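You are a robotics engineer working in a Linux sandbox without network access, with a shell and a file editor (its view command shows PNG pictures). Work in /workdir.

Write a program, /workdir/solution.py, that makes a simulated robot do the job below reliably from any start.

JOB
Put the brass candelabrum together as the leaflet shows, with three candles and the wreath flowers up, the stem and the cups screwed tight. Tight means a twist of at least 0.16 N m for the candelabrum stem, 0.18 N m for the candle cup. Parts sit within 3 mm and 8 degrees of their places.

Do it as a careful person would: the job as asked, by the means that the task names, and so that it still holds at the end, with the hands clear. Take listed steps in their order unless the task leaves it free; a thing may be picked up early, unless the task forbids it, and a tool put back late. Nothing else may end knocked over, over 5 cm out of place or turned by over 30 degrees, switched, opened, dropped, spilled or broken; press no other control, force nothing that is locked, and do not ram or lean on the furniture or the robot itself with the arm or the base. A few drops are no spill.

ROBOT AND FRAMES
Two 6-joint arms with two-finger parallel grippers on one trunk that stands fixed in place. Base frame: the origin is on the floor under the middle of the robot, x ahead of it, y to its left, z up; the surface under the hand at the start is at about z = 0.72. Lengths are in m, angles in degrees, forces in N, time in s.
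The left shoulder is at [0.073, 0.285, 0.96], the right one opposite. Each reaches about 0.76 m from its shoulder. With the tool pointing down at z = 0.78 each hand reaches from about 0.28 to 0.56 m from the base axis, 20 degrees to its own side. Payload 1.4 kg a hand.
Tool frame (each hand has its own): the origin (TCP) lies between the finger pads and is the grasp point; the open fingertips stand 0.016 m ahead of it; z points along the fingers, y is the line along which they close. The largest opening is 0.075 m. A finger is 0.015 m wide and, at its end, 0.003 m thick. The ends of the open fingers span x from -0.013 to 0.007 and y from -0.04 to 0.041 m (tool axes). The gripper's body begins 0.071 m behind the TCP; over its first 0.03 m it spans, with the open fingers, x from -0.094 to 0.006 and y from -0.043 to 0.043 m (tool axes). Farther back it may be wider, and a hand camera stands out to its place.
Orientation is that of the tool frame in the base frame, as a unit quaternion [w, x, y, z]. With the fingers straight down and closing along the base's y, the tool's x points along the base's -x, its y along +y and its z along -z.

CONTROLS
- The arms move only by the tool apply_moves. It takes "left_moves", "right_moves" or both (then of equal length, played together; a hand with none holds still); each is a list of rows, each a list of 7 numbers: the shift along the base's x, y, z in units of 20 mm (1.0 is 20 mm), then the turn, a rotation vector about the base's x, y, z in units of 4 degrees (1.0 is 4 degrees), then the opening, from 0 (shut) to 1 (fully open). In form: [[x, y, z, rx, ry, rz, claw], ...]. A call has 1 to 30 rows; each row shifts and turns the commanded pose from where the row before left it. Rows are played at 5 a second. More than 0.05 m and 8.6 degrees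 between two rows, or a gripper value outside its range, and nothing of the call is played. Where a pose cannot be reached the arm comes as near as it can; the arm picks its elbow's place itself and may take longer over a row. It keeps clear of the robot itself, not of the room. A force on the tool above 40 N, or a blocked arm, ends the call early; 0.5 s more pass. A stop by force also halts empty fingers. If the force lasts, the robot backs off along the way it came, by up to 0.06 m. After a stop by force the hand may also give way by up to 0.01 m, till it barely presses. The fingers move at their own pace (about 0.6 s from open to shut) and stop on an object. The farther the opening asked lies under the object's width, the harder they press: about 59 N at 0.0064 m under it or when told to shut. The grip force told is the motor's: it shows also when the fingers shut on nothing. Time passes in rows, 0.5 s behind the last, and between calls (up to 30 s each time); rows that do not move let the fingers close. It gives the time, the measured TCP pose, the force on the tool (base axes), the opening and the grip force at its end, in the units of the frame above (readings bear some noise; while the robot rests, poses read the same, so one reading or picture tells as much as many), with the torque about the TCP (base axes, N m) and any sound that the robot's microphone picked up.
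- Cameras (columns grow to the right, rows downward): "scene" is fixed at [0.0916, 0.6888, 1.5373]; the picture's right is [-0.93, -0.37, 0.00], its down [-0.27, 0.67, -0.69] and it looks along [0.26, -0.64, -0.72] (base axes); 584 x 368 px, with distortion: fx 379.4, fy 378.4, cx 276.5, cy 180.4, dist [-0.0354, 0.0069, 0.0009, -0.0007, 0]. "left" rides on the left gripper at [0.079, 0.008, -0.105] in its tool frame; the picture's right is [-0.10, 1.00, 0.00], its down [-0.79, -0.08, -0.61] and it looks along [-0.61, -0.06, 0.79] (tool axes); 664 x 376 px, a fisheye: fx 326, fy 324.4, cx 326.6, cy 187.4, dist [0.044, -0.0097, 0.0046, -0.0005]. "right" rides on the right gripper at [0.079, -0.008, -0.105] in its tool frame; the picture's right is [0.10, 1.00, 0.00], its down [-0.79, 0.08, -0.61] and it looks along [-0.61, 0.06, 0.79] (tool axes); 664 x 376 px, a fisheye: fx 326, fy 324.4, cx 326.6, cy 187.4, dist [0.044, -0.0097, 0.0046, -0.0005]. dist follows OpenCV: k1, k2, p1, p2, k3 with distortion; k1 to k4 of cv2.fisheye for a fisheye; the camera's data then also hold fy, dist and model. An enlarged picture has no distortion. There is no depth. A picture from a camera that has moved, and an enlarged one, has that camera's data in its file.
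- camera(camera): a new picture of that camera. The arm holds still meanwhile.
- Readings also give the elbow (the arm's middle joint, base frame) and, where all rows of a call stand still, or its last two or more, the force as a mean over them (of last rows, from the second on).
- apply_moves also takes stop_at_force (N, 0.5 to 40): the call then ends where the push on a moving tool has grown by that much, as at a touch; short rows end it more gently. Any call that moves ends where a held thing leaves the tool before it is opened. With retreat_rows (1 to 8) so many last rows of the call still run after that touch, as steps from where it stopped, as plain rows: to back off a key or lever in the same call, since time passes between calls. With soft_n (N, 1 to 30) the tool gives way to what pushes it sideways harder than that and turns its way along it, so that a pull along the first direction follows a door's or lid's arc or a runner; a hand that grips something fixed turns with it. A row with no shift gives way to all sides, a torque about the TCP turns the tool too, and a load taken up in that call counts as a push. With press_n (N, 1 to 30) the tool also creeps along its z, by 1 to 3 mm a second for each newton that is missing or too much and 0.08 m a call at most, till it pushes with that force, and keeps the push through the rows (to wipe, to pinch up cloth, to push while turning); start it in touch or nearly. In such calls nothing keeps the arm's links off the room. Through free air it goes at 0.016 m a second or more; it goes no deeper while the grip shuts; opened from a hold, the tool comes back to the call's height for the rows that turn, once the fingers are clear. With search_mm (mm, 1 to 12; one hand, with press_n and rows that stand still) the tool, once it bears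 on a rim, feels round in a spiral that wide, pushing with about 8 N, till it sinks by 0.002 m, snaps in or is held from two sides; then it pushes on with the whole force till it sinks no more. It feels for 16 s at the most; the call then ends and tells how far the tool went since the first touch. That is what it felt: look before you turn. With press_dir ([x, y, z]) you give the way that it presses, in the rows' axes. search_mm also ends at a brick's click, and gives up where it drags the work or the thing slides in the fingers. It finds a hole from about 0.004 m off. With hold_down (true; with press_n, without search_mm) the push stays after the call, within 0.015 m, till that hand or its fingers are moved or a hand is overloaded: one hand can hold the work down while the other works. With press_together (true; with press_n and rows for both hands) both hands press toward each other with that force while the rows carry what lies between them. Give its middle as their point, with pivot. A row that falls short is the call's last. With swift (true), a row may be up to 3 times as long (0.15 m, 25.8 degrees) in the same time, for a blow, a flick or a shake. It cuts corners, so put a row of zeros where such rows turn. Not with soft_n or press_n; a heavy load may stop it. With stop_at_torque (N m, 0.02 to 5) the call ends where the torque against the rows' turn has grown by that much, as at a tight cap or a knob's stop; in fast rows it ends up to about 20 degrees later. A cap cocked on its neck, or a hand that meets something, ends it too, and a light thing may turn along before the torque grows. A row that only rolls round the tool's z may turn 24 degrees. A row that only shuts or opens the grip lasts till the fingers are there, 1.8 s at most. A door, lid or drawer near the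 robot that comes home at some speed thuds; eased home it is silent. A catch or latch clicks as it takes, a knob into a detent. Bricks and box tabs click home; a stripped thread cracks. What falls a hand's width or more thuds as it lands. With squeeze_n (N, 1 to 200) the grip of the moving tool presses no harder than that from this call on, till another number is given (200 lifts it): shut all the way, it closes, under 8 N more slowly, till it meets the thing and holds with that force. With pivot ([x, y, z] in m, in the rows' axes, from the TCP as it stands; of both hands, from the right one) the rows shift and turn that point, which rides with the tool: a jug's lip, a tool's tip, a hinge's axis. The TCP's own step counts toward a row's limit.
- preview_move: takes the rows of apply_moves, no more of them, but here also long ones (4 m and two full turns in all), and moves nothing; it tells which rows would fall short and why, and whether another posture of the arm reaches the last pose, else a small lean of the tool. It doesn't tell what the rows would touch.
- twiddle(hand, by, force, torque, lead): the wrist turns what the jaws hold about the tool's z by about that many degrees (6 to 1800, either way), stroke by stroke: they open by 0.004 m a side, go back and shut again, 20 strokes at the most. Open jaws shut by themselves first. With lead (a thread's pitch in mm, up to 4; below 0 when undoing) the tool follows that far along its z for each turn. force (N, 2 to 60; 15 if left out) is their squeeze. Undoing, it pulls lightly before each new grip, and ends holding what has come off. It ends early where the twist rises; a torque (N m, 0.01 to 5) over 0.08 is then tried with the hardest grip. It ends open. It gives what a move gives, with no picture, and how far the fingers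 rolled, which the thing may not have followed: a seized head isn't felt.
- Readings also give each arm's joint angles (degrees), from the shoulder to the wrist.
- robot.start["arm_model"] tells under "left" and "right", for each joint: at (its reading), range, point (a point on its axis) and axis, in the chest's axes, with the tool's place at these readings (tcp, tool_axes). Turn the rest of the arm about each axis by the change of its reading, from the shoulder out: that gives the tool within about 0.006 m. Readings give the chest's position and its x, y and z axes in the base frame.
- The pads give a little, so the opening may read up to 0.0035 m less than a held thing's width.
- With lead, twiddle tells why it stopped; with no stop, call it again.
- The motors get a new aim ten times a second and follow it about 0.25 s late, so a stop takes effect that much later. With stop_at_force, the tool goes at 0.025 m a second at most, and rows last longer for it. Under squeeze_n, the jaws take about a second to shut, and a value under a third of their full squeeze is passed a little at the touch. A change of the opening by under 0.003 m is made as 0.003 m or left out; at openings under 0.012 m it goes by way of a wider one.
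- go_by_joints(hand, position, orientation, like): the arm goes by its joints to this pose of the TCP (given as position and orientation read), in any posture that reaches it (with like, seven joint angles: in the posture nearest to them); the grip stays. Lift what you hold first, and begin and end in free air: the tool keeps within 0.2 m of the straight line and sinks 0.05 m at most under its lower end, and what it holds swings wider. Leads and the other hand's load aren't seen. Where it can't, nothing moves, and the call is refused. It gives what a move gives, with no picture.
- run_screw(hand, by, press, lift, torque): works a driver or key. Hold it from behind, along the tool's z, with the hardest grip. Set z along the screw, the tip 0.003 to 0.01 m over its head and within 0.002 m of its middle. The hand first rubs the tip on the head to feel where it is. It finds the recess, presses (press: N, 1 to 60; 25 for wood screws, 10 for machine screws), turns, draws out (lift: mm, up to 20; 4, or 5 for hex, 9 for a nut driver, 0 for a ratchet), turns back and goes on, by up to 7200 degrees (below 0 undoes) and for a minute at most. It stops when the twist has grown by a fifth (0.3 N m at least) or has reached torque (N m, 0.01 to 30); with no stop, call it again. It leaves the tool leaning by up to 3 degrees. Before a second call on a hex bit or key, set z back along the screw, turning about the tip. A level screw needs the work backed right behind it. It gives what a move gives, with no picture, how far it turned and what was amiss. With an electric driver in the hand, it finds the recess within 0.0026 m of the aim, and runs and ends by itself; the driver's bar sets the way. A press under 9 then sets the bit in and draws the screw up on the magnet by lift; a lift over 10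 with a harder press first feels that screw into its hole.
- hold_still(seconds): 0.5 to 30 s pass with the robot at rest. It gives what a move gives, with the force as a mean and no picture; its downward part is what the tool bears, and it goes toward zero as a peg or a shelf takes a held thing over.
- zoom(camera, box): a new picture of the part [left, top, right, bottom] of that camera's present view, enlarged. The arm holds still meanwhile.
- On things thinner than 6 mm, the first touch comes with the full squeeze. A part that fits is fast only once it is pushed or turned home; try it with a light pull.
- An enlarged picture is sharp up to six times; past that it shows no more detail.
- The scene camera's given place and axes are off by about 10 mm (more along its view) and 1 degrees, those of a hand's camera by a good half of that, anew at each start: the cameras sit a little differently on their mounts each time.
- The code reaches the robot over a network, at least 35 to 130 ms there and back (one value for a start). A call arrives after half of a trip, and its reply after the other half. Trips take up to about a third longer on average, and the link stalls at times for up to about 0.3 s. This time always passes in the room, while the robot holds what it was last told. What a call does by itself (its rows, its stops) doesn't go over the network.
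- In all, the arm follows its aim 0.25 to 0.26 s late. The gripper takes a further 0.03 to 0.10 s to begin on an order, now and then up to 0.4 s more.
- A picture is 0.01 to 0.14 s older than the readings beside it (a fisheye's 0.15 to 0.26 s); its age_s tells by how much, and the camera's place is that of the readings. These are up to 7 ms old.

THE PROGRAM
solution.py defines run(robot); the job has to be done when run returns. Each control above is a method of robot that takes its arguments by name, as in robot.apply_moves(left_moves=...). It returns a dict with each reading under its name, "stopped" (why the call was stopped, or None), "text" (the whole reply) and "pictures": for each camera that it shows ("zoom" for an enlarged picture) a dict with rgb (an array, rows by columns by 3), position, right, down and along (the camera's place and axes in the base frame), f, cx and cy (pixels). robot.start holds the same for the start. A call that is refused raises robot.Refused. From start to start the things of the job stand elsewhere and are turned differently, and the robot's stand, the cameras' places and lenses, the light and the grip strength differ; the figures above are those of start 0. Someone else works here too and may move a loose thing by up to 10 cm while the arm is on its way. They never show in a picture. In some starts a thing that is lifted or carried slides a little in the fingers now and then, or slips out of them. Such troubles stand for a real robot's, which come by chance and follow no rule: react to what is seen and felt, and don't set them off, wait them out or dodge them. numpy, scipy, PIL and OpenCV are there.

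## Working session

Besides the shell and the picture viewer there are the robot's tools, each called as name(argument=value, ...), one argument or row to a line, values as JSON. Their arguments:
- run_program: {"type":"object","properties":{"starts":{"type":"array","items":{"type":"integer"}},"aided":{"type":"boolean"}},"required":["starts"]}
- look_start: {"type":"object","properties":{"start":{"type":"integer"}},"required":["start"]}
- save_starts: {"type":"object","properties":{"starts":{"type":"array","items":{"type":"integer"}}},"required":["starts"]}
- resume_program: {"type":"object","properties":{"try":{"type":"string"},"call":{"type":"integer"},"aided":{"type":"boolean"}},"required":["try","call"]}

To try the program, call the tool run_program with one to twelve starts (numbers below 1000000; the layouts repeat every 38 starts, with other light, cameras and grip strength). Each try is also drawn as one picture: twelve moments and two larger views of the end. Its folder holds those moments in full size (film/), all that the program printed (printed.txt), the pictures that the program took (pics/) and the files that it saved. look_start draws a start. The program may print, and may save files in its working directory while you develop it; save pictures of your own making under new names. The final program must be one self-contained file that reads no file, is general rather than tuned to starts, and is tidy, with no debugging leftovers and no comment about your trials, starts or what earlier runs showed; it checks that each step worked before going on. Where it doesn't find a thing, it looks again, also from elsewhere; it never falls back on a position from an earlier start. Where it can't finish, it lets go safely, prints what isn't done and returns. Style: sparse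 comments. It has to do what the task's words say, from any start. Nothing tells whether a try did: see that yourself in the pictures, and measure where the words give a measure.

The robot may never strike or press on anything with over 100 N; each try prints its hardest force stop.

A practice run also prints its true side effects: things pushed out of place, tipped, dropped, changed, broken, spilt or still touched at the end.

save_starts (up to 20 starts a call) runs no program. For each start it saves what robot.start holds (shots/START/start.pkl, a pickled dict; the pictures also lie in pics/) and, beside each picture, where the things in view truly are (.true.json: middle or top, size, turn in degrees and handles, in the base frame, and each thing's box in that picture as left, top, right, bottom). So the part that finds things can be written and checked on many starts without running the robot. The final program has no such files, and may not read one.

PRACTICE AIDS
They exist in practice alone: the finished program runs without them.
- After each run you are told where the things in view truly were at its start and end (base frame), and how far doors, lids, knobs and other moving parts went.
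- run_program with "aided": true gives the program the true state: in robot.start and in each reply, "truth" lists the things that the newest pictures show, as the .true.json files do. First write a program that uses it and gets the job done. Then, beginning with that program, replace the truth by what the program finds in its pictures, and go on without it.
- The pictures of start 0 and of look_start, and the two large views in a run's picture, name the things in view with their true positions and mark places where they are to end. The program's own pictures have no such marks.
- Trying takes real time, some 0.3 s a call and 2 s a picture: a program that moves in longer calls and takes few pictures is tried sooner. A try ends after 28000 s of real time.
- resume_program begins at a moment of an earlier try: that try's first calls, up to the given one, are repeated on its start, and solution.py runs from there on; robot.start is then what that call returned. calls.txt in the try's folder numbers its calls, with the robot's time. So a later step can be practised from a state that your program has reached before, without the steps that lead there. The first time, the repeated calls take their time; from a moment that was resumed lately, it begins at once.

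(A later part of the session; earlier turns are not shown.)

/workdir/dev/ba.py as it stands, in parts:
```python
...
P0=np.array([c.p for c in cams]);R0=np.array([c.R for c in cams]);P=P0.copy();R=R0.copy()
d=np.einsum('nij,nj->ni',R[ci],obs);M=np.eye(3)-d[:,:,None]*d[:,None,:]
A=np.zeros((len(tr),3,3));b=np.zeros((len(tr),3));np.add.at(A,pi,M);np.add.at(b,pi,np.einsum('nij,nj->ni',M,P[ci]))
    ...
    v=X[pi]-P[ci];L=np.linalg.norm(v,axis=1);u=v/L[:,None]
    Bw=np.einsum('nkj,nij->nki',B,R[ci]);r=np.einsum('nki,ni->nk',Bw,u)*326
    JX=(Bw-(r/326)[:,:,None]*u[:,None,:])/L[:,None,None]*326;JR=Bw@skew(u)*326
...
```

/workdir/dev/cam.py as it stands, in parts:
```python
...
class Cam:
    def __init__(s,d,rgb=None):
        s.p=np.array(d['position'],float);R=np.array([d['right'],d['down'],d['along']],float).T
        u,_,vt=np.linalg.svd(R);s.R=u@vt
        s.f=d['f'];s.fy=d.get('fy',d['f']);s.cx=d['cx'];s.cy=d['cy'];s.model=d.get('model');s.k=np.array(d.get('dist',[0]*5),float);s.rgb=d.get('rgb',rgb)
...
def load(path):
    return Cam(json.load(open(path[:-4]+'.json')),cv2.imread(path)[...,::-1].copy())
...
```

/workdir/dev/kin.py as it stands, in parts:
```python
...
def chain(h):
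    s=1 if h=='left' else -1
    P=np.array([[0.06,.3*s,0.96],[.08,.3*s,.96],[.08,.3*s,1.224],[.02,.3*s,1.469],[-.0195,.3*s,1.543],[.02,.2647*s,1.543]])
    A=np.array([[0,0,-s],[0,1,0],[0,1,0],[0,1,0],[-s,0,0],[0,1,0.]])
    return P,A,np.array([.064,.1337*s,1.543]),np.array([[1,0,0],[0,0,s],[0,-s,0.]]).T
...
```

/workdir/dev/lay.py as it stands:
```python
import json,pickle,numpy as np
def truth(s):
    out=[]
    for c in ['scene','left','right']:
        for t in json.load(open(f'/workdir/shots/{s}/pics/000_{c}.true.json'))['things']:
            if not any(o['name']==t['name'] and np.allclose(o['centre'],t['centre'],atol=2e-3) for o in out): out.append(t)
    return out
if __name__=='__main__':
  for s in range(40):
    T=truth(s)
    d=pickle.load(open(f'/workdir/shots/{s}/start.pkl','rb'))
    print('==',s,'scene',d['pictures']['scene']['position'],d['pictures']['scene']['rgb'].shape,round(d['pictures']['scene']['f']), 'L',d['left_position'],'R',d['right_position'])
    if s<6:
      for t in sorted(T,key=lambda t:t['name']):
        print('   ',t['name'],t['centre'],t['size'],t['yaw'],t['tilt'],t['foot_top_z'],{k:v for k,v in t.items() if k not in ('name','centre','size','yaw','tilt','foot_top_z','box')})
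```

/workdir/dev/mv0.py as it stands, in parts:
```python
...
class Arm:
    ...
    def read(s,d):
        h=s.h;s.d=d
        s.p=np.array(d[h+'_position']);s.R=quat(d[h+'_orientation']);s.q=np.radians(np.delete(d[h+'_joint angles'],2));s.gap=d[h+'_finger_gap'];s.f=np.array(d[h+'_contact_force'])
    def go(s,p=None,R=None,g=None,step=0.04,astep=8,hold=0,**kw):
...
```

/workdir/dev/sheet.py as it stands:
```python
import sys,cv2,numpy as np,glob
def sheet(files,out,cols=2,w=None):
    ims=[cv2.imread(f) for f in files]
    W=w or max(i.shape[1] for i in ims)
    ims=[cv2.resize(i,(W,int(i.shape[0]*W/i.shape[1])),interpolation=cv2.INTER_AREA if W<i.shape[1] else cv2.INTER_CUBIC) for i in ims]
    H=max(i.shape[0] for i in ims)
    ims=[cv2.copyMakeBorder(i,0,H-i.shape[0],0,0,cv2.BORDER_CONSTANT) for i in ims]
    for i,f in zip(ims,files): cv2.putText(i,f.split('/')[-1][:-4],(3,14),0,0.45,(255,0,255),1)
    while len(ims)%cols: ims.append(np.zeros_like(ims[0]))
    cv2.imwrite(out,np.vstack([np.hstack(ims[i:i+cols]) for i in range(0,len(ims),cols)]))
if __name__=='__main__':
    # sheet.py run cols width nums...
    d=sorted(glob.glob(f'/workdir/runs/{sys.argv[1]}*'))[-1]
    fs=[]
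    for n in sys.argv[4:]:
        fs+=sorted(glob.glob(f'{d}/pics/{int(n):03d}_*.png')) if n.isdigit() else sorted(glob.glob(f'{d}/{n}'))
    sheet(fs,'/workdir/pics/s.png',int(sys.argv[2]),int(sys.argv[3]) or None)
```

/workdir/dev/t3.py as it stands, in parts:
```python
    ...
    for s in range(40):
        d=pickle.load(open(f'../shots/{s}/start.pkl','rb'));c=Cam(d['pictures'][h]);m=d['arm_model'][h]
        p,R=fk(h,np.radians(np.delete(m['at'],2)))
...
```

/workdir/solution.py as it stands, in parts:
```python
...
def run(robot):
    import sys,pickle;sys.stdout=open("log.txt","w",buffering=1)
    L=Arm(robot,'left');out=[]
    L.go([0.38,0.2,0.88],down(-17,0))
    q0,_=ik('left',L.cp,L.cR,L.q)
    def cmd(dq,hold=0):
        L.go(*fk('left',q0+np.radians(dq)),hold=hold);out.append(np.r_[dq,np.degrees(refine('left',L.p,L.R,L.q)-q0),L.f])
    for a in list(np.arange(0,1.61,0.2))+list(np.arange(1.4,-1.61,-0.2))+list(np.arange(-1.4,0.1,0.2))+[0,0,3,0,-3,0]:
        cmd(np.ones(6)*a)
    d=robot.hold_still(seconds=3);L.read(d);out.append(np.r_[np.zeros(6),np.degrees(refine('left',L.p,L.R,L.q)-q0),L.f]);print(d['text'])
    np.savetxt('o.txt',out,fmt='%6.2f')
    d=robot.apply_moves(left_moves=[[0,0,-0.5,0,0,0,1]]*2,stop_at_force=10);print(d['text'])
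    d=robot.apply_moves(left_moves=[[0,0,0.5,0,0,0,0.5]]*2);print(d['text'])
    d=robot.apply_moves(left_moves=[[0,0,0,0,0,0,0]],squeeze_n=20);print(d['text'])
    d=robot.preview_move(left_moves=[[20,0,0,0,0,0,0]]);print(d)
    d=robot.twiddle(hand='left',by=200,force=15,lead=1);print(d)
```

```bash
mkdir -p /workdir/src; cd /workdir/src; cat > a_arm.py <<'E'
"""Assembles the brass candelabrum: stem, wreath, cross arm, drip pans, cups, candles."""
import itertools

import cv2
import numpy as np
from scipy import ndimage, sparse
from scipy.spatial.transform import Rotation

TABLE = 0.72
X, Y, Z = np.eye(3)
MM = 0.001
DEG = np.pi / 180


class Trouble(Exception):
    """A step did not work."""


def log(*words):
    print(*words)


def unit(v):
    v = np.asarray(v, float)
    return v / (np.linalg.norm(v, axis=-1, keepdims=True) + 1e-12)


def norm(v):
    return np.linalg.norm(v, axis=-1)


def skew(v):
    m = np.zeros(np.shape(v) + (3,))
    m[..., 2, 1], m[..., 0, 2], m[..., 1, 0] = np.moveaxis(v, -1, 0)
    return m - np.swapaxes(m, -1, -2)


def turn(v):
    v = np.asarray(v, float)
    a = norm(v)[..., None, None] + 1e-12
    k = skew(v) / a
    return np.eye(3) + np.sin(a) * k + (1 - np.cos(a)) * (k @ k)


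def turn_of(m):
    return Rotation.from_matrix(m).as_rotvec()


def angle(a, b):
    return np.arccos(np.clip((unit(a) * unit(b)).sum(-1), -1, 1))


def swing(a, b):
    """The shortest turn that takes direction a to b."""
    return turn(unit(np.cross(a, b)) * angle(a, b))


def heading(a):
    return np.stack([np.cos(a), np.sin(a), 0 * a], -1)


def downward(yaw, pitch=0.0, roll=0.0):
    """Fingers down with the camera facing along yaw; pitch leans the fingertips that way."""
    return turn(Z * yaw) @ turn(-Y * pitch) @ turn(X * roll) @ np.diag([-1.0, 1.0, -1.0])


# ---------------------------------------------------------------- arms

LOW = np.array([-148, -88, 2, -88, 2, -118]) * DEG
HIGH = np.array([173, 118, 175, 88, 178, 118]) * DEG
LINK_MASS = np.array([1.4, 1.0, 0.45, 0.4, 0.7])
FLEX = np.array([0.0, 0.057, 0.0, 0.34, 0.47, 0.0]) * DEG
PLAY = np.array([0.14, 0.035, 0.03, 0.02, 0.05, 0.035]) * DEG
DROOP = np.array([0.0, 0.0, 0.0, 0.12, 0.055, 0.03]) * DEG
LAG = np.array([0.23, 0.62, 0.42, 0.35, 0.33, 0.38]) * DEG
OPENING = 0.075
MOUNTS = {"left": ([0.07945, 0.00727, -0.10703], [-0.49623, -0.54761, 1.60189]),
          "right": ([0.0799, -0.00825, -0.10427], [-0.53334, -0.48399, 1.41573])}


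class Chain:
    """Kinematics of one arm; all methods take stacks of postures."""

    def __init__(self, side):
        s = self.side = side
        self.points = np.array([[0.06, 0.3 * s, 0.96], [0.08, 0.3 * s, 0.96], [0.08, 0.3 * s, 1.224],
                                [0.02, 0.3 * s, 1.469], [-0.0195, 0.3 * s, 1.543], [0.02, 0.2647 * s, 1.543]])
        self.axes = np.array([-s * Z, Y, Y, Y, -s * X, Y])
        self.tcp = np.array([0.064, 0.1337 * s, 1.543])
        self.tool = np.array([X, s * Z, -s * Y]).T

    def frames(self, q):
        q = np.asarray(q, float)
        steps = turn(self.axes * q[..., None])
        rot, at = np.eye(3), np.broadcast_to(self.points[0], q.shape[:-1] + (3,))
        points, axes = [], []
        for i, link in enumerate(np.diff(np.vstack([self.points, self.tcp]), axis=0)):
            rot = rot @ steps[..., i, :, :]
            points.append(at)
            axes.append(rot @ self.axes[i])
            at = at + rot @ link
        return at, rot @ self.tool, np.stack(points, -2), np.stack(axes, -2)

    def pose(self, q):
        return self.frames(q)[:2]

    def jacobian(self, q, point=None):
        p, _, points, axes = self.frames(q)
        p = p if point is None else point
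        return np.swapaxes(np.concatenate([np.cross(axes, p[..., None, :] - points), axes], -1), -1, -2)

    def solve(self, p, rot, q, steps=30):
        """Joint angles for a pose, starting from q, and how far they miss it."""
        q = np.array(np.broadcast_to(q, np.broadcast_shapes(np.shape(p)[:-1], rot.shape[:-2], np.shape(q)[:-1]) + (6,)))
        weight = np.array([1, 1, 1, 0.2, 0.2, 0.2])
        for _ in range(steps):
            at, now, points, axes = self.frames(q)
            miss = np.concatenate([p - at, turn_of(rot @ np.swapaxes(now, -1, -2))], -1) * weight
            if np.abs(miss).max() < 2e-6:
                break
            jt = np.concatenate([np.cross(axes, at[..., None, :] - points), axes], -1) * weight
            dq = (jt @ np.linalg.solve(np.swapaxes(jt, -1, -2) @ jt + 2e-5 * np.eye(6), miss[..., None]))[..., 0]
            dq *= np.minimum(1, 0.5 / (np.abs(dq).max(-1, keepdims=True) + 1e-12))
            q = np.clip(q + dq, LOW + DEG, HIGH - DEG)
        return q, norm(miss)

    def bend(self, q, load=0.0):
        """How far the links sag beyond the motors under their weight."""
        p, rot, points, axes = self.frames(q)
        centres = [*((points[1:4] + points[2:5]) / 2), points[5], p + rot @ [-0.03, 0, -0.09], p]
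        torque = np.zeros(6)
        for k, (centre, mass) in enumerate(zip(centres, [*LINK_MASS, load])):
            torque[:k + 2] += (axes * np.cross(centre - points, -9.81 * mass * Z)).sum(1)[:k + 2]
        return FLEX * torque + DROOP * np.tanh(torque / 0.05)


class Arm:
    """One arm. Poses are true ones: the readings corrected by the calibration."""

    def __init__(self, robot, hand):
        self.robot, self.hand = robot, hand
        self.side = 1 if hand == "left" else -1
        self.chain = Chain(self.side)
        self.zero = np.zeros(6)
        self.eye, self.eye_rot = np.array(MOUNTS[hand][0]), turn(MOUNTS[hand][1])
        self.roll = np.zeros(6)
        self.load = 0.0
        self.opening = OPENING
        self.play = np.zeros(6)
        self.motor = None
        self.read(robot.start)
        self.aim = self.motor.copy()

    def read(self, reply):
        def get(name):
            return np.array(reply[f"{self.hand}_{name}"], float)

        q = np.delete(get("joint angles"), 2) * DEG
        p, rot = self.chain.pose(q)
        told = Rotation.from_quat(np.roll(get("orientation"), -1)).as_matrix()
        weight = np.array([1e4] * 3 + [1.7e3] * 3)
        rows = np.vstack([self.chain.jacobian(q) * weight[:, None], 2e3 * np.eye(6)])
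        miss = np.r_[get("position") - p, turn_of(told @ rot.T)] * weight
        q = q + np.linalg.lstsq(rows, np.r_[miss, np.zeros(6)], rcond=None)[0]
        if self.motor is not None:
            self.play = np.clip(self.play - (q - self.motor), -PLAY, PLAY)
        self.motor = q
        self.slack = self.chain.bend(q, self.load) + self.play
        self.gap, self.force, self.torque = float(get("finger_gap")), get("contact_force"), get("torque")
        self.grip_force = float(get("grasp_force"))
        self.reply = reply

    @property
    def q(self):
        return self.motor + self.zero + self.slack

    @property
    def pose(self):
        return self.chain.pose(self.q)

    @property
    def p(self):
        return self.pose[0]

    @property
    def rot(self):
        return self.pose[1]

    def rows(self, aims):
        p, rot = self.chain.pose(np.vstack([self.aim, aims]))
        steps = np.c_[np.diff(p, axis=0) / 0.02, turn_of(rot[1:] @ np.swapaxes(rot[:-1], 1, 2)) / (4 * DEG)]
        return [[*step, self.opening / OPENING] for step in steps.tolist()]

    def send(self, rows, **options):
        reply = self.robot.apply_moves(**{f"{self.hand}_moves": rows}, **options)
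        self.read(reply)
        return reply["stopped"]

    def resync(self):
        self.aim = self.motor.copy()

    def follow(self, path, rest=0, **options):
        """Plays a list of true postures, leading each joint by what its friction takes."""
        path = np.atleast_2d(path)
        goals = path - self.zero - self.chain.bend(path[-1], self.load)
        aims, aim, at, play = [], self.aim, self.motor, self.play
        for goal in goals:
            step = goal - (at + play)
            moves = np.abs(step) > 0.04 * DEG
            play = np.where(moves, -np.sign(step) * PLAY, play)
            at = np.where(moves, goal - play, at)
            aim = np.where(moves, at + np.sign(step) * LAG, aim)
            aims.append(aim)
        aims = self.spread(aims + [aim] * rest)
        for i in range(0, len(aims), 30):
            stopped = self.send(self.rows(aims[i:i + 30]), **options)
            self.aim = aims[i:i + 30][-1]
            if stopped:
                self.resync()
                return stopped
        self.aim = self.aim + 0.5 * (np.clip(self.aim, self.motor - 1.5 * LAG, self.motor + 1.5 * LAG) - self.aim)
        return None

    def spread(self, aims):
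        """Splits steps that are too long for one row."""
        out, last = [], self.aim
        for aim in aims:
            (p0, p1), (r0, r1) = self.chain.pose(np.array([last, aim]))
            n = int(max(norm(p1 - p0) / 0.042, norm(turn_of(r1 @ r0.T)) / (7.5 * DEG))) + 1
            out += list(np.linspace(last, aim, n + 1)[1:])
            last = aim
        return np.array(out)

    def line(self, p, rot, step=0.02, start=None):
        """Postures along a straight line to a pose, or None if the arm can't follow it."""
        q = self.q if start is None else start
        p0, r0 = self.chain.pose(q)
        spin = turn_of(rot @ r0.T)
        n = int(max(norm(p - p0) / step, norm(spin) / (step * 4))) + 1
        path = []
        for t in np.arange(1, n + 1) / n:
            q, miss = self.chain.solve(p0 + t * (p - p0), turn(t * spin) @ r0, q)
            if miss > 5e-4:
                return None
            path.append(q)
        return np.array(path)

    def move(self, p, rot=None, step=0.02, **options):
        path = self.line(np.asarray(p, float), self.rot if rot is None else rot, step)
        if path is None:
            raise Trouble(f"the {self.hand} hand cannot reach {np.round(p, 3)}")
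        return self.follow(path, **options)

    def sweep(self, q, start=None, pace=1.0):
        """Postures along a straight line in joint space, easing in and out."""
        q0 = self.q if start is None else start
        p, rot = self.chain.pose(np.linspace(q0, q, 9))
        far = norm(np.diff(p, axis=0)).sum() / 0.035
        wide = norm(turn_of(rot[1:] @ np.swapaxes(rot[:-1], 1, 2))).sum() / (7 * DEG)
        n = int(max(far, wide) * 1.25 / pace) + 2
        t = np.arange(1, n + 1) / n
        return q0 + np.outer(t - 0.4 * np.sin(2 * np.pi * t) / (2 * np.pi), q - q0)

    def grip(self, opening, force=None):
        self.opening = float(np.clip(opening, 0, OPENING))
        options = {} if force is None else {"squeeze_n": force}
        return self.send([[0] * 6 + [self.opening / OPENING]] * 2, **options)

    def wait(self, rows=2):
        return self.send([[0] * 6 + [self.opening / OPENING]] * rows)

    def camera(self):
        p, rot = self.pose
        return p + rot @ self.eye, rot @ self.eye_rot

    def look(self):
        return View(self.robot.camera(camera=self.hand)["pictures"][self.hand], self)
E
cat > b_view.py <<'E'


# ---------------------------------------------------------------- cameras

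class View:
    """A picture from a hand camera, placed by the calibrated arm."""

    def __init__(self, picture, arm):
        self.rgb = np.asarray(picture["rgb"])[..., :3]
        self.size = np.array(self.rgb.shape[1::-1])
        self.f = np.array([picture["f"], picture.get("fy", picture["f"])], float)
        self.centre = np.array([picture["cx"], picture["cy"]], float) - 0.5
        self.k = np.array(picture["dist"], float) if picture.get("model") == "fisheye" else None
        self.hand, self.bent, self.gap = arm.hand, arm.motor + arm.slack, arm.gap
        self.place(arm)

    def place(self, arm):
        self.tcp, self.tool = arm.chain.pose(self.bent + arm.zero)
        self.p, self.rot = self.tcp + self.tool @ arm.eye, self.tool @ arm.eye_rot

    def warp(self, t):
        k, t2 = self.k, t * t
        return 1 + t2 * (k[0] + t2 * (k[1] + t2 * (k[2] + t2 * k[3])))

    def project(self, points):
        c = (points - self.p) @ self.rot
        if self.k is None:
            scale = 1 / np.maximum(c[..., 2], 1e-3)
        else:
            r = np.hypot(c[..., 0], c[..., 1]) + 1e-9
            t = np.minimum(np.arctan2(r, c[..., 2]), 1.6)
            scale = t * self.warp(t) / r
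        return c[..., :2] * scale[..., None] * self.f + self.centre

    def own_rays(self, pixels):
        xy = (pixels - self.centre) / self.f
        r = norm(xy)[..., None] + 1e-9
        if self.k is None:
            return unit(np.concatenate([xy, np.ones_like(r)], -1))
        t = r
        for _ in range(6):
            t = r / self.warp(t)
        return np.concatenate([xy / r * np.sin(t), np.cos(t)], -1)

    def rays(self, pixels):
        return self.own_rays(np.asarray(pixels, float)) @ self.rot.T

    def inside(self, pixels, margin=0):
        return ((pixels >= margin) & (pixels <= self.size - 1 - margin)).all(-1)


def sample(image, pixels):
    flat = np.asarray(pixels, np.float32).reshape(-1, 2)
    grid = np.pad(flat, ((0, -len(flat) % 1024), (0, 0))).reshape(-1, 1024, 2)
    out = cv2.remap(image, grid, None, cv2.INTER_LINEAR, borderMode=cv2.BORDER_REPLICATE)
    return out.reshape((-1,) + image.shape[2:])[:len(flat)].reshape(np.shape(pixels)[:-1] + image.shape[2:])


def own_fingers(views):
    """The pixels that stay dark in all of a hand's pictures."""
    bright = np.sort([cv2.GaussianBlur(v.rgb.max(-1), (0, 0), 1) for v in views], axis=0)[-2]
    labels, _ = ndimage.label(bright < 0.42 * np.percentile(bright, 75))
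    return np.isin(labels, np.setdiff1d(labels[-1], [0]))


def feature_tracks(views, hidden):
    """Points of the room seen in several views: per sighting its view, track and ray."""
    sift = cv2.SIFT_create(1200, contrastThreshold=0.02)
    found = []
    for v in views:
        mask = 255 - 255 * cv2.dilate(hidden[v.hand].astype(np.uint8), np.ones((13, 13), np.uint8))
        points, marks = sift.detectAndCompute(cv2.cvtColor(v.rgb, cv2.COLOR_RGB2GRAY), mask)
        rays = v.own_rays(np.array([k.pt for k in points]) - 0.25)
        found.append((rays, np.sqrt(marks / marks.sum(1, keepdims=True))))
    first = np.r_[0, np.cumsum([len(rays) for rays, _ in found])]
    links = []
    for i, j in itertools.combinations(range(len(views)), 2):
        like = found[i][1] @ found[j][1].T
        a, b = np.arange(len(like)), like.argmax(1)
        best, mutual = like[a, b], like.argmax(0)[b] == a
        like[a, b] = 0
        ra, rb = found[i][0], found[j][0][b]
        plane = unit(np.cross(ra @ views[i].rot.T, views[j].p - views[i].p))
        ok = mutual & (1 - best < 0.62 * (1 - like.max(1))) & (np.abs((plane * (rb @ views[j].rot.T)).sum(1)) < 0.2)
        if ok.sum() < 14:
            continue
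        _, fits = cv2.findEssentialMat(ra[ok, :2] / ra[ok, 2:], rb[ok, :2] / rb[ok, 2:], np.eye(3), cv2.RANSAC, 0.99, 0.003)
        if fits is not None and fits.sum() >= 12:
            links.append(np.c_[first[i] + a[ok], first[j] + b[ok]][fits.ravel() > 0])
    if len(links) < len(views):
        raise Trouble("the pictures have too little in common to calibrate the arms")
    links = np.vstack(links)
    graph = sparse.coo_matrix((np.ones(len(links)), links.T), shape=(first[-1],) * 2)
    track = sparse.csgraph.connected_components(graph, directed=False)[1]
    view = np.repeat(np.arange(len(views)), np.diff(first))
    count = np.bincount(track)
    distinct = np.bincount(np.unique(np.c_[track, view], axis=0)[:, 0])
    keep = ((count >= 2) & (count == distinct))[track]
    return view[keep], np.unique(track[keep], return_inverse=True)[1], np.vstack([rays for rays, _ in found])[keep]


def calibrate(arms, views, hidden):
    """Bundle adjustment of the joints' zeros and the cameras' mounts."""
    view, track, seen = feature_tracks(views, hidden)
    n, names = len(views), list(arms)
    across = unit(np.cross(seen, Y))
    across = np.stack([across, np.cross(seen, across)], 1)
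    x = np.zeros(24 + 6 * n)
    spread = np.r_[np.tile([0.025] * 5 + [1e-5] + [0.005] * 3 + [0.01, 0.01, 0.025], 2), np.tile([3e-4] * 3 + [1e-3] * 3, n)]

    def cameras():
        places, rots, effect = [], [], np.zeros((n, 6, len(x)))
        for i, v in enumerate(views):
            arm, o, own = arms[v.hand], 12 * names.index(v.hand), 24 + 6 * i
            q = v.bent + arm.zero + x[o:o + 6]
            p, rot = arm.chain.pose(q)
            eye = p + rot @ (arm.eye + x[o + 6:o + 9])
            places.append(eye + x[own:own + 3])
            rots.append(turn(x[own + 3:own + 6]) @ rot @ turn(x[o + 9:o + 12]) @ arm.eye_rot)
            effect[i, :, o:o + 6] = arm.chain.jacobian(q, eye)
            effect[i, :3, o + 6:o + 9] = effect[i, 3:, o + 9:o + 12] = rot
            effect[i, :, own:own + 6] = np.eye(6)
        return np.array(places)[view], np.array(rots)[view], effect.reshape(6 * n, -1)

    rows = np.arange(2 * len(view)).repeat(9)
    cols = np.c_[6 * view[:, None] + np.arange(6), 6 * n + 3 * track[:, None] + np.arange(3)].repeat(2, 0).ravel()
    for it in range(20):
        p, rot, effect = cameras()
        ray = np.einsum("nij,nj->ni", rot, seen)
        if it in (0, 4, 8):
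            off = np.eye(3) - ray[:, :, None] * ray[:, None, :]
            lhs, rhs = np.zeros((track.max() + 1, 3, 3)), np.zeros((track.max() + 1, 3, 1))
            np.add.at(lhs, track, off + 1e-6 * np.eye(3))
            np.add.at(rhs, track, off @ p[..., None] + 1e-6 * (p + ray)[..., None])
            points = np.linalg.solve(lhs, rhs)[..., 0]
        far = norm(points[track] - p)
        toward = unit(points[track] - p)
        sides = np.einsum("nkj,nij->nki", across, rot)
        miss = np.einsum("nki,ni->nk", sides, toward)
        usable = ((toward * ray).sum(1) > 0.9) & (far > 0.1)
        weight = usable / np.sqrt(1 + (norm(miss) / max(0.0015, 0.06 * 0.68 ** it)) ** 2) / 0.0011
        by_point = (sides - miss[:, :, None] * toward[:, None, :]) / np.maximum(far, 0.1)[:, None, None]
        blocks = np.concatenate([-by_point, sides @ skew(toward), by_point], 2) * weight[:, None, None]
        jac = sparse.csr_matrix((blocks.ravel(), (rows, cols)))
        cam, pts, res = jac[:, :6 * n], jac[:, 6 * n:], (miss * weight[:, None]).ravel()
        own = (pts.T @ pts + 30 * sparse.identity(pts.shape[1])).tobsr((3, 3))
        own = sparse.bsr_matrix((np.linalg.inv(own.data), own.indices, own.indptr))
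        mixed = cam.T @ pts
        lhs = effect.T @ (cam.T @ cam - mixed @ own @ mixed.T).toarray() @ effect + np.diag(spread ** -2)
        step = -np.linalg.solve(lhs, effect.T @ (cam.T @ res - mixed @ (own @ (pts.T @ res))) + x / spread ** 2)
        points = points - (own @ (pts.T @ res + mixed.T @ (effect @ step))).reshape(-1, 3)
        x += step
    good = usable & (norm(miss) < 0.003)
    if good.mean() < 0.5:
        raise Trouble("the arms could not be calibrated")
    for arm, own in zip(arms.values(), x[:24].reshape(2, 12)):
        arm.zero = arm.zero + own[:6]
        arm.eye, arm.eye_rot = arm.eye + own[6:9], turn(own[9:]) @ arm.eye_rot
    for v in views:
        v.place(arms[v.hand])
    log("calibration", good.sum(), len(good), np.median(norm(miss)) * 326, np.round(x[:24].reshape(2, 12)[:, :5] / DEG, 2).tolist())
    return points[np.bincount(track[good], minlength=len(points)) >= 3]


def zoom(arm, view, point, radius):
    """An enlarged picture of what lies within the radius of a point; view gives the lens."""
    view.bent = arm.motor + arm.slack
    view.place(arm)
    half = np.clip(radius / norm(point - view.p) * view.f[0], 56, view.size[1] / 2 - 2)
    u, v = np.clip(view.project(point), half, view.size - half)
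    box = [int(round(k)) for k in (u - half, v - half, u + half, v + half)]
    picture = arm.robot.zoom(camera=arm.hand, box=box)["pictures"]["zoom"]
    return picture
E
cd ../dev; cat > t5.py <<'E'
import json,glob,numpy as np
for f in sorted(glob.glob('../runs/00[45]*/pics/*zoom.json')): 
    d=json.load(open(f));print(f[8:],d['f'],d['cx'],d['cy'],d['along'])
E
python3 t5.py | head -9
```

```text
004_start1/pics/002_zoom.json 994.8 640.9 348.6 [0.2321, -0.1605, -0.9593]
004_start1/pics/003_zoom.json 1493.1 980.3 410.6 [0.2321, -0.1605, -0.9593]
004_start1/pics/004_zoom.json 1496.9 721.9 484.1 [0.2321, -0.1605, -0.9593]
004_start1/pics/005_zoom.json 1504.7 797.7 262.5 [0.2321, -0.1605, -0.9593]
004_start1/pics/006_zoom.json 1256.8 543.9 32.3 [0.2321, -0.1605, -0.9593]
004_start1/pics/007_zoom.json 1001.7 48.2 174.9 [0.2321, -0.1605, -0.9593]
005_start1/pics/007_zoom.json 749.1 322.2 468.9 [0.92, -0.0604, -0.3872]
005_start1/pics/013_zoom.json 851.7 333.6 333.0 [0.2309, -0.056, -0.9714]
005_start1/pics/018_zoom.json 851.7 333.6 333.0 [0.4723, -0.0642, -0.8791]
```

```bash
cd /workdir; ls src dev runs
python3 - <<'E'
s=open('/workdir/src/b_view.py').read()
s=s[:s.index('def zoom(arm')].rstrip()+'\n'
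open('/workdir/src/b_view.py','w').write(s)
s=open('/workdir/src/a_arm.py').read()
s+='''
    def zoom(self, point, radius):
        """An enlarged picture of what lies within the radius of a point."""
        lens = View(self.robot.start["pictures"][self.hand], self)
        half = np.clip(radius / norm(point - lens.p) * lens.f[0], 56, lens.size[1] / 2 - 2)
        u, v = np.clip(lens.project(point), half, lens.size - half)
        box = [int(round(k)) for k in (u - half, v - half, u + half, v + half)]
        return View(self.robot.zoom(camera=self.hand, box=box)["pictures"]["zoom"], self)
'''
open('/workdir/src/a_arm.py','w').write(s)
E
cat > dev/build.py <<'E'
import sys,glob
src=''.join(open(f).read() for f in sorted(glob.glob('/workdir/src/*.py')))
if len(sys.argv)>1:
    src+='\n\n'+open('/workdir/dev/devkit.py').read()
    if sys.argv[1]!='dev': src+='\n\n'+open(sys.argv[1]).read()
open('/workdir/solution.py','w').write(src)
compile(src,'solution.py','exec')
E
cat > dev/lib.py <<'E'
import glob,pickle,sys,os
for _f in sorted(glob.glob('/workdir/src/*.py')): exec(compile(open(_f).read(),_f,'exec'),globals())
np.set_printoptions(precision=4,suppress=True,linewidth=150)
def rundir(r): return sorted(glob.glob(f'/workdir/runs/{r}*'))[-1]
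def views(r,name='views'):
    out=[]
    with open(rundir(r)+f'/{name}.pkl','rb') as f:
        while True:
            try: d=pickle.load(f)
            except EOFError: break
            v=View.__new__(View);v.__dict__.update(d);out.append(v)
    return out
def poly(im,uv,col=(255,0,255),k=1):
    cv2.polylines(im,[np.round(((uv+.5)*k-.5)*16).astype(np.int32)],False,col,1,cv2.LINE_AA,4)
def dots(im,uv,col=(255,0,255),k=1):
    for u in np.reshape(uv,(-1,2)):
        u=np.round((u+.5)*k-.5).astype(int)
        if 0<=u[0]<im.shape[1] and 0<=u[1]<im.shape[0]: im[u[1],u[0]]=col
def show(ims,cols=2,w=None,out='/workdir/pics/s.png'):
    ims=[np.dstack([i]*3) if i.ndim==2 else i for i in ims]
    W=w or max(i.shape[1] for i in ims)
    ims=[cv2.resize(i,(W,int(i.shape[0]*W/i.shape[1])),interpolation=cv2.INTER_AREA if W<i.shape[1] else cv2.INTER_CUBIC) for i in ims]
    rows=[]
    for k in range(0,len(ims),cols):
        r=ims[k:k+cols];H=max(i.shape[0] for i in r)
        r=np.hstack([np.pad(i,((0,H-i.shape[0]),(0,0),(0,0))) for i in r]);rows.append(np.pad(r,((0,0),(0,W*cols-r.shape[1]),(0,0))))
    cv2.imwrite(out,np.vstack(rows)[...,::-1])
E
cat > dev/devkit.py <<'E'
import sys, pickle, os
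np.set_printoptions(precision=4, suppress=True, linewidth=150)
LOGF = open("log.txt", "w", buffering=1)
VIEWF = open("views.pkl", "wb")
def log(*w): print(*w, file=LOGF)
def keep(v, tag=""):
    d = {k: x for k, x in v.__dict__.items() if not k.startswith('_')}; d['tag'] = tag
    pickle.dump(d, VIEWF); VIEWF.flush(); return v
def save_cal(arms, name):
    pickle.dump({h: (a.zero, a.eye, a.eye_rot) for h, a in arms.items()}, open(f"/workdir/dev/cal_{name}.pkl", "wb"))
def load_cal(arms, name):
    for h, c in pickle.load(open(f"/workdir/dev/cal_{name}.pkl", "rb")).items():
        arms[h].zero, arms[h].eye, arms[h].eye_rot = c
def truth(robot, name=None):
    return [t for t in robot.camera(camera="scene")["truth"] if name is None or name in t["name"]]
E
cat > dev/t6.py <<'E'
from lib import *
# survey poses for the left arm (mirrored for the right): x, y, z, yaw, pitch, roll
S=[(.30,.52,.95,35,-15,0),(.40,.46,.96,-25,0,-20),(.42,.30,.95,55,-5,15),(.30,.30,.93,0,-22,0),(.25,.34,.96,10,15,20),(.44,.16,.94,20,0,-15),
(.36,.14,.93,-85,-15,0),(.24,.16,.94,-20,-20,15),(.27,.08,.97,-10,12,-20),(.40,.0,.94,10,-5,25),(.30,-.04,.94,-75,-10,0),(.36,.10,.98,-45,25,0),(.42,.36,.93,-70,0,20),(.26,.42,.92,75,-10,-15)]
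c=Chain(1)
for s in S:
    q,m=c.solve(np.array(s[:3]),downward(*np.array(s[3:])*DEG),np.array([20,10,90,70,90,0])*DEG)
    print(s,np.round(q/DEG),round(m,4))
E
cd dev; python3 t6.py
```

```text
dev:
ba.py
ba_007_start1.pkl
ba_007_start5.pkl
cam.py
fit.py
kin.py
kin0.py
lay.py
mv0.py
pba.py
plotlay.py
sheet.py
t1.py
t2.py
t3.py
t4.py
t5.py

runs:
002_start1
004_start1
005_start1
006_start1
006_start5
007_start1
007_start5
008_start5

src:
a_arm.py
b_view.py
(0.3, 0.52, 0.95, 35, -15, 0) [-41.  37.  67.  87.  92.  -6.] 0.0223
(0.4, 0.46, 0.96, -25, 0, -20) [-26.  49.  33.  87.  77. -52.] 0.1954
(0.42, 0.3, 0.95, 55, -5, 15) [-3. 42. 55. 87. 95. 52.] 0.056
(0.3, 0.3, 0.93, 0, -22, 0) [-0. 24. 95. 83. 90.  0.] 0.0
(0.25, 0.34, 0.96, 10, 15, 20) [  4. -18. 125.  63. 113.  15.] 0.0
(0.44, 0.16, 0.94, 20, 0, -15) [12. 30. 77. 65. 77. 33.] 0.0
(0.36, 0.14, 0.93, -85, -15, 0) [ 39.  31.  80.  79. 101. -45.] 0.0
(0.24, 0.16, 0.94, -20, -20, 15) [40. 22. 96. 86. 98. 19.] 0.0
(0.27, 0.08, 0.97, -10, 12, -20) [ 36.  -3. 111.  52.  77.  26.] 0.0
(0.4, 0.0, 0.94, 10, -5, 25) [ 41.  71.   3.  87. 102.  53.] 0.1404
(0.3, -0.04, 0.94, -75, -10, 0) [ 58.  54.  36.  87.  93. -17.] 0.1396
(0.36, 0.1, 0.98, -45, 25, 0) [ 33.   6.  99.  50.  85. -11.] 0.0
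(0.42, 0.36, 0.93, -70, 0, 20) [  0.   7. 111.  42.  97. -71.] 0.0
(0.26, 0.42, 0.92, 75, -10, -15) [-49.   2. 120.  60.  72.  27.] 0.0
```

```bash
cd /workdir/dev; cat > t6.py <<'E'
from lib import *
rng=np.random.default_rng(1)
st=pickle.load(open('../shots/1/start.pkl','rb'))
class Rb: start=st
arms={h:Arm(Rb,h) for h in('left','right')}
V=[View(pickle.load(open(f'../shots/{s}/start.pkl','rb'))['pictures']['left'],arms['left']) for s in range(12)]
hid=cv2.dilate(own_fingers(V).astype(np.uint8),np.ones((15,15),np.uint8))
gx,gy=np.meshgrid(np.arange(.19,.67,.03),np.arange(-.6,.61,.03));G=np.c_[gx.ravel(),gy.ravel(),np.full(gx.size,.73)]
mir=np.arange(gx.size).reshape(gx.shape)[::-1].ravel()
box=np.array(list(itertools.product([-.094,.11],[-.05,.05],[-.2,-.071]))+[[0,.04,.016],[0,-.04,.016]])
a=arms['left'];C=[]
while len(C)<1500:
    q=np.round(rng.uniform([-50,-20,60,30,55,-100],[70,45,135,85,125,100]))*DEG
    p,r=a.chain.pose(q);B=p+box@r.T
    if B[:,2].min()<.885 or B[:,0].max()>.54 or p[2]>1.0 or B[:,1].min()<-.12 or B[:,1].max()>.62 or B[:,0].min()<.1: continue
    v=V[0];v.bent=q;v.place(a)
    if v.rot[2,2]>-.62: continue
    uv=v.project(G);vis=v.inside(uv,12)&(sample(hid,uv)==0)&(norm(G-v.p)<.48)&(unit(G-v.p)[:,2]<-.6)
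    if vis.sum()<70: continue
    Js=[]
    for k,h in enumerate(arms):
        A=arms[h];qq=q*[1,1,1,1,1,1];p,r=A.chain.pose(qq);e=p+r@A.eye;J=np.zeros((6,31));o=12*k
        J[:,o:o+6]=A.chain.jacobian(qq,e);J[:3,o+6:o+9]=r;J[3:,o+9:o+12]=r;J[:,24:30]=np.eye(6);J[:3,27:30]=-skew(e-[.35,0,.9]);J[:3,30]=e-[.35,0,.9]
        Js.append(J/np.array([6e-4]*3+[1.6e-3]*3)[:,None])
    J=np.vstack(Js);C.append((q,vis,J.T@J,vis[:,None]*unit(G-v.p)[:,:2]))
print(arms['left'].chain.pose(C[0][0]),arms['right'].chain.pose(C[0][0]))
prior=np.diag(np.r_[np.tile([0.025]*5+[1e-5]+[0.005]*3+[0.01,0.01,0.025],2),[1]*7]**-2.)
T=[]
for q in np.array([[40,30,100,50,90,0],[20,30,100,50,90,40],[50,35,90,55,90,-40],[30,40,90,10,60,60]])*DEG:
    J=np.zeros((6,31));J[:,:6]=a.chain.jacobian(q);T.append(J*np.array([1e3]*3+[300]*3)[:,None])
T=np.vstack(T)
def cost(S):
    H=prior+sum(C[i][2] for i in S);cov=sum(C[i][1].astype(float) for i in S);cov=cov+cov[mir]
    m=sum(C[i][3] for i in S);m=m+m[mir]*[1,-1]
    return np.trace(T@np.linalg.solve(H,T.T))/24+6*np.mean(np.exp(-cov/3))+1.5*np.mean(norm(m)/(cov+1))
S=list(rng.choice(len(C),14,replace=False))
for rep in range(3):
    for k in range(14):
        c=[cost(S[:k]+[i]+S[k+1:]) if i not in S[:k]+S[k+1:] else 9e9 for i in range(len(C))];S[k]=int(np.argmin(c))
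    print(min(c),np.trace(T@np.linalg.solve(prior+sum(C[i][2] for i in S),T.T))/24)
Q=[C[i][0] for i in S];out=[];cur=np.array([40,20,90,70,90,40])*DEG
while Q:
    i=int(np.argmin([norm((q-cur)*[2,2,2,1,1,1]) for q in Q]));cur=Q.pop(i);out.append(np.round(cur/DEG).astype(int).tolist())
print(out)
cov=sum(C[i][1].astype(int) for i in S);print((cov+cov[mir]).reshape(gx.shape).T[::-2,::2])
for q0,q1 in zip(out,out[1:]):
    p,r=a.chain.pose(np.linspace(q0,q1,10)*DEG);B=p[:,None]+box@np.swapaxes(r,1,2);print(B.min((0,1)).round(2),B.max((0,1)).round(2),end=';')
E
python3 t6.py
```

```text
(array([0.3943, 0.4111, 0.9628]), array([[ 0.5172, -0.7836,  0.3443],
       [-0.8541, -0.4985,  0.1485],
       [ 0.0552, -0.3709, -0.927 ]])) (array([ 0.3943, -0.4111,  0.9628]), array([[ 0.5172,  0.7836,  0.3443],
       [ 0.8541, -0.4985, -0.1485],
       [ 0.0552,  0.3709, -0.927 ]]))
1.229624212746094 0.21316021138688787
1.204236565642574 0.2104072173609918
1.2036400515580015 0.20748020459944524
[[46, 4, 109, 66, 90, 46], [12, 21, 99, 38, 63, 96], [-41, 8, 119, 46, 60, 88], [-8, -13, 129, 61, 104, -2], [8, 11, 122, 33, 124, -94], [-6, 30, 94, 68, 125, -94], [-4, 29, 77, 70, 117, -94], [-19, 31, 72, 71, 104, -83], [-18, 23, 87, 51, 109, -92], [16, 32, 65, 82, 96, -70], [15, 35, 70, 75, 92, -18], [-18, 38, 67, 85, 83, 34], [42, 32, 91, 42, 120, -95], [50, 22, 96, 33, 115, -95]]
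[[ 4  5  6  6  4  6  4  6  6  6  4  6  6  6  4  6  4  6  6  5  4]
 [ 5  7  7  8  5  6  3  6  7  7  8  7  7  6  3  6  5  8  7  7  5]
 [ 6  6  8  8  7  8  6  6  7  7  8  7  7  6  6  8  7  8  8  6  6]
 [ 5  6  8  7  8 10  8  8  7  9  6  9  7  8  8 10  8  7  8  6  5]
 [ 4  6  8  7  7  8  8  8  9  9 10  9  9  8  8  8  7  7  8  6  4]
 [ 6  7  8  9  9  8  9  7  8 10  8 10  8  7  9  8  9  9  8  7  6]
 [ 6  8  8  8  9  8  7  9  8  8  8  8  8  9  7  8  9  8  8  8  6]
 [ 6  8  7  8  9  9  7  9  8  6  6  6  8  9  7  9  9  8  7  8  6]
 [ 5  7  6  5  6  6  7  7  6  4  8  4  6  7  7  6  6  5  6  7  5]]
[ 0.11 -0.02  0.91] [0.52 0.29 1.18];[0.21 0.03 0.91] [0.52 0.57 1.18];[0.11 0.23 0.89] [0.44 0.57 1.16];[0.11 0.19 0.89] [0.46 0.48 1.15];[0.31 0.19 0.89] [0.5  0.52 1.15];[0.36 0.27 0.9 ] [0.52 0.52 1.21];[0.34 0.27 0.94] [0.52 0.61 1.21];[0.33 0.35 0.94] [0.52 0.61 1.2 ];[0.33 0.13 0.94] [0.54 0.61 1.2 ];[0.31 0.12 0.91] [0.54 0.36 1.19];[0.31 0.12 0.91] [0.55 0.51 1.16];[ 0.29 -0.06  0.87] [0.55 0.51 1.16];[ 0.24 -0.08  0.89] [0.54 0.18 1.19];
```

```bash
cd /workdir; python3 - <<'E'
s=open('src/b_view.py').read()
s=s.replace("np.tile([0.025] * 5 + [1e-5] + [0.005] * 3 + [0.01, 0.01, 0.025], 2)","np.tile([0.025] * 6 + [0.005] * 3 + [0.008] * 3, 2)").replace("[:, :5] / DEG","[:, :6] / DEG")
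s+='''

SURVEY = np.array([
    [46, 4, 109, 66, 90, 46], [12, 21, 99, 38, 63, 96], [-41, 8, 119, 46, 60, 88], [-18, 38, 67, 85, 83, 34],
    [15, 35, 70, 75, 92, -18], [16, 32, 65, 82, 96, -70], [50, 22, 96, 33, 115, -95], [42, 32, 91, 42, 120, -95],
    [8, 11, 122, 33, 124, -94], [-6, 30, 94, 68, 125, -94], [-4, 29, 77, 70, 117, -94], [-19, 31, 72, 71, 104, -83],
    [-18, 23, 87, 51, 109, -92], [-8, -13, 129, 61, 104, -2]]) * DEG
PARK = np.array([-25, -15, 112, 70, 90, 0]) * DEG


def survey(arm):
    views = []
    for q in SURVEY:
        arm.follow(arm.sweep(q), rest=2)
        views.append(arm.look())
    arm.follow(arm.sweep(PARK))
    return views
'''
open('src/b_view.py','w').write(s)
E
cat > dev/e1.py <<'E'
def run(robot):
    import time
    arms={h:Arm(robot,h) for h in('left','right')};L,R=arms.values()
    for a in arms.values(): a.follow(a.sweep(PARK))
    V={h:survey(a) for h,a in arms.items()}
    t=time.time()
    hidden={h:own_fingers(V[h]) for h in V}
    calibrate(arms,V['left']+V['right'],hidden);log(time.time()-t)
    save_cal(arms,'%.4f'%robot.start['pictures']['scene']['position'][0])
    for v in V['left']+V['right']: keep(v,'survey')
    def go(a,p,rot,seed=(20,10,90,70,90,0)):
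        q,m=a.chain.solve(np.array(p),rot,np.array(seed)*DEG);log(a.hand,p,np.round(q/DEG),m)
        if m<1e-3: a.follow(a.sweep(q),rest=2);log('   err',(a.p-p)*1e3,a.reply['stopped'])
        return m<1e-3
    for a in(L,R):
        go(a,[.27,.25*a.side,.88],downward(0,-20*DEG))
        for g in(.075,.03,0):
            a.grip(g);a.wait();keep(a.zoom(a.p+a.rot@[0,0,-.01],.06),'fingers')
        a.grip(.075);a.follow(a.sweep(PARK))
    go(L,[.30,.12,.95],downward(-75*DEG,45*DEG))
    for yaw,pitch in[(-70,0),(-30,0),(15,0),(60,0),(105,0),(135,0),(15,35),(90,-20)]:
        if go(R,[.36,-.12,.89],downward(yaw*DEG,pitch*DEG)):
            v=L.look();v.other=R.q;keep(v,'other')
E
python3 dev/build.py dev/e1.py
```

```text
(no output)
```

run_program(
  starts=[1],
)

```text
start 1: the program ran to its end; ended at 169 s after 101 calls; force stops 0; side effects: none; picture: runs/009_start1/film.png
truly, at the start (base frame, m): candelabrum foot middle [0.232, 0.021, 0.738], turned 5.0 degrees; box wreath middle [0.407, 0.115, 0.73], turned -168.0 degrees; cross arm middle [0.447, 0.319, 0.771], turned -17.0 degrees; drip pan middle [0.406, -0.298, 0.726], turned -157.0 degrees; table candle middle [0.498, -0.189, 0.783], turned -82.0 degrees; drip pan middle [0.236, -0.103, 0.726], turned 114.0 degrees; table candle middle [0.508, -0.263, 0.783], turned -82.0 degrees; drip pan middle [0.241, -0.301, 0.726], turned -116.0 degrees; table candle middle [0.519, -0.337, 0.783], turned -82.0 degrees; candelabrum stem middle [0.278, 0.26, 0.734], turned 150.0 degrees; candle cup middle [0.226, -0.218, 0.734], turned -113.0 degrees; candle cup middle [0.232, -0.409, 0.734], turned 61.0 degrees; candle cup middle [0.456, -0.412, 0.734], turned -166.0 degrees; drip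 pan board middle [0.31, -0.295, 0.731], turned -90.0 degrees; candle block middle [0.508, -0.263, 0.733], turned -82.0 degrees; rattle leaflet middle [0.671, -0.26, 0.853], turned 90.0 degrees
truly, at the end (base frame, m): candelabrum foot middle [0.232, 0.021, 0.738], turned 5.0 degrees; box wreath middle [0.407, 0.115, 0.73], turned -168.0 degrees; cross arm middle [0.447, 0.319, 0.771], turned -17.0 degrees; drip pan middle [0.406, -0.298, 0.726], turned -157.0 degrees; table candle middle [0.498, -0.189, 0.783], turned -82.0 degrees; drip pan middle [0.236, -0.103, 0.726], turned 114.0 degrees; table candle middle [0.508, -0.263, 0.783], turned -82.0 degrees; drip pan middle [0.241, -0.301, 0.726], turned -116.0 degrees; table candle middle [0.519, -0.337, 0.783], turned -82.0 degrees; candle cup middle [0.226, -0.218, 0.734], turned -113.0 degrees; candle cup middle [0.232, -0.409, 0.734], turned 61.0 degrees; candle cup middle [0.456, -0.412, 0.734], turned -166.0 degrees; drip pan board middle [0.31, -0.295, 0.731], turned -90.0 degrees; candle block middle [0.508, -0.263, 0.733], turned -82.0 degrees; branch stand middle [0.447, 0.319, 0.759], turned -107.0 degrees; rattle leaflet middle [0.671, -0.26, 0.853], turned 90.0 degrees
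```

```bash
cd /workdir; cat runs/009*/log.txt; cd dev; cat > t7.py <<'E'
from lib import *
V=views('009')
show([v.rgb for v in V if v.tag=='fingers'][3:]+[v.rgb for v in V if v.tag=='other'],3,500)
E
python3 t7.py
```

```text
calibration 3810 4269 0.15869977845263514 [[-0.06, 0.11, -0.04, -0.01, -0.39, 1.3], [-0.11, -0.3, 0.68, -0.89, -0.47, 0.06]]
5.602819204330444
left [0.27, 0.25, 0.88] [  9.  21. 110.  69.  87.   9.] 1.6299502398756884e-08
   err [0.4244 0.3498 0.4403] None
right [0.27, -0.25, 0.88] [  9.  21. 110.  69.  87.   9.] 1.6299502398756884e-08
   err [0.8901 0.2232 0.5569] None
left [0.3, 0.12, 0.95] [ 24. -15. 131.  32.  57. -41.] 4.869782010517612e-07
   err [-1.0734  0.3201 -2.9595] None
right [0.36, -0.12, 0.89] [ 24.  19. 103.  58.  90.  94.] 1.4485839410863534e-06
   err [-0.5732  1.6271  1.4617] None
right [0.36, -0.12, 0.89] [25. 25. 95. 60. 90. 55.] 1.9544442062078265e-08
   err [-0.7124 -1.0486 -0.0205] None
right [0.36, -0.12, 0.89] [29. 29. 89. 62. 90. 14.] 1.4359583095208767e-08
   err [-0.4064 -0.9038 -0.0854] None
right [0.36, -0.12, 0.89] [ 34.  28.  90.  62.  90. -26.] 8.130636409499511e-09
   err [ 1.0355  0.5993 -1.0807] None
right [0.36, -0.12, 0.89] [ 38.  23.  98.  59.  90. -67.] 1.8972333844257888e-06
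   err [-0.0843  0.466  -0.6671] None
right [0.36, -0.12, 0.89] [ 38.  18. 104.  58.  90. -97.] 2.4595993035221647e-06
   err [ 0.448   0.723  -0.2562] None
right [0.36, -0.12, 0.89] [ 34.   1. 129.  17. 101.  16.] 3.486492450637107e-07
   err [0.2444 1.0132 0.4437] None
right [0.36, -0.12, 0.89] [ 43.  38.  80.  75. 105. -45.] 2.1988225811893154e-08
   err [-0.1287 -0.0808 -0.8176] None
```

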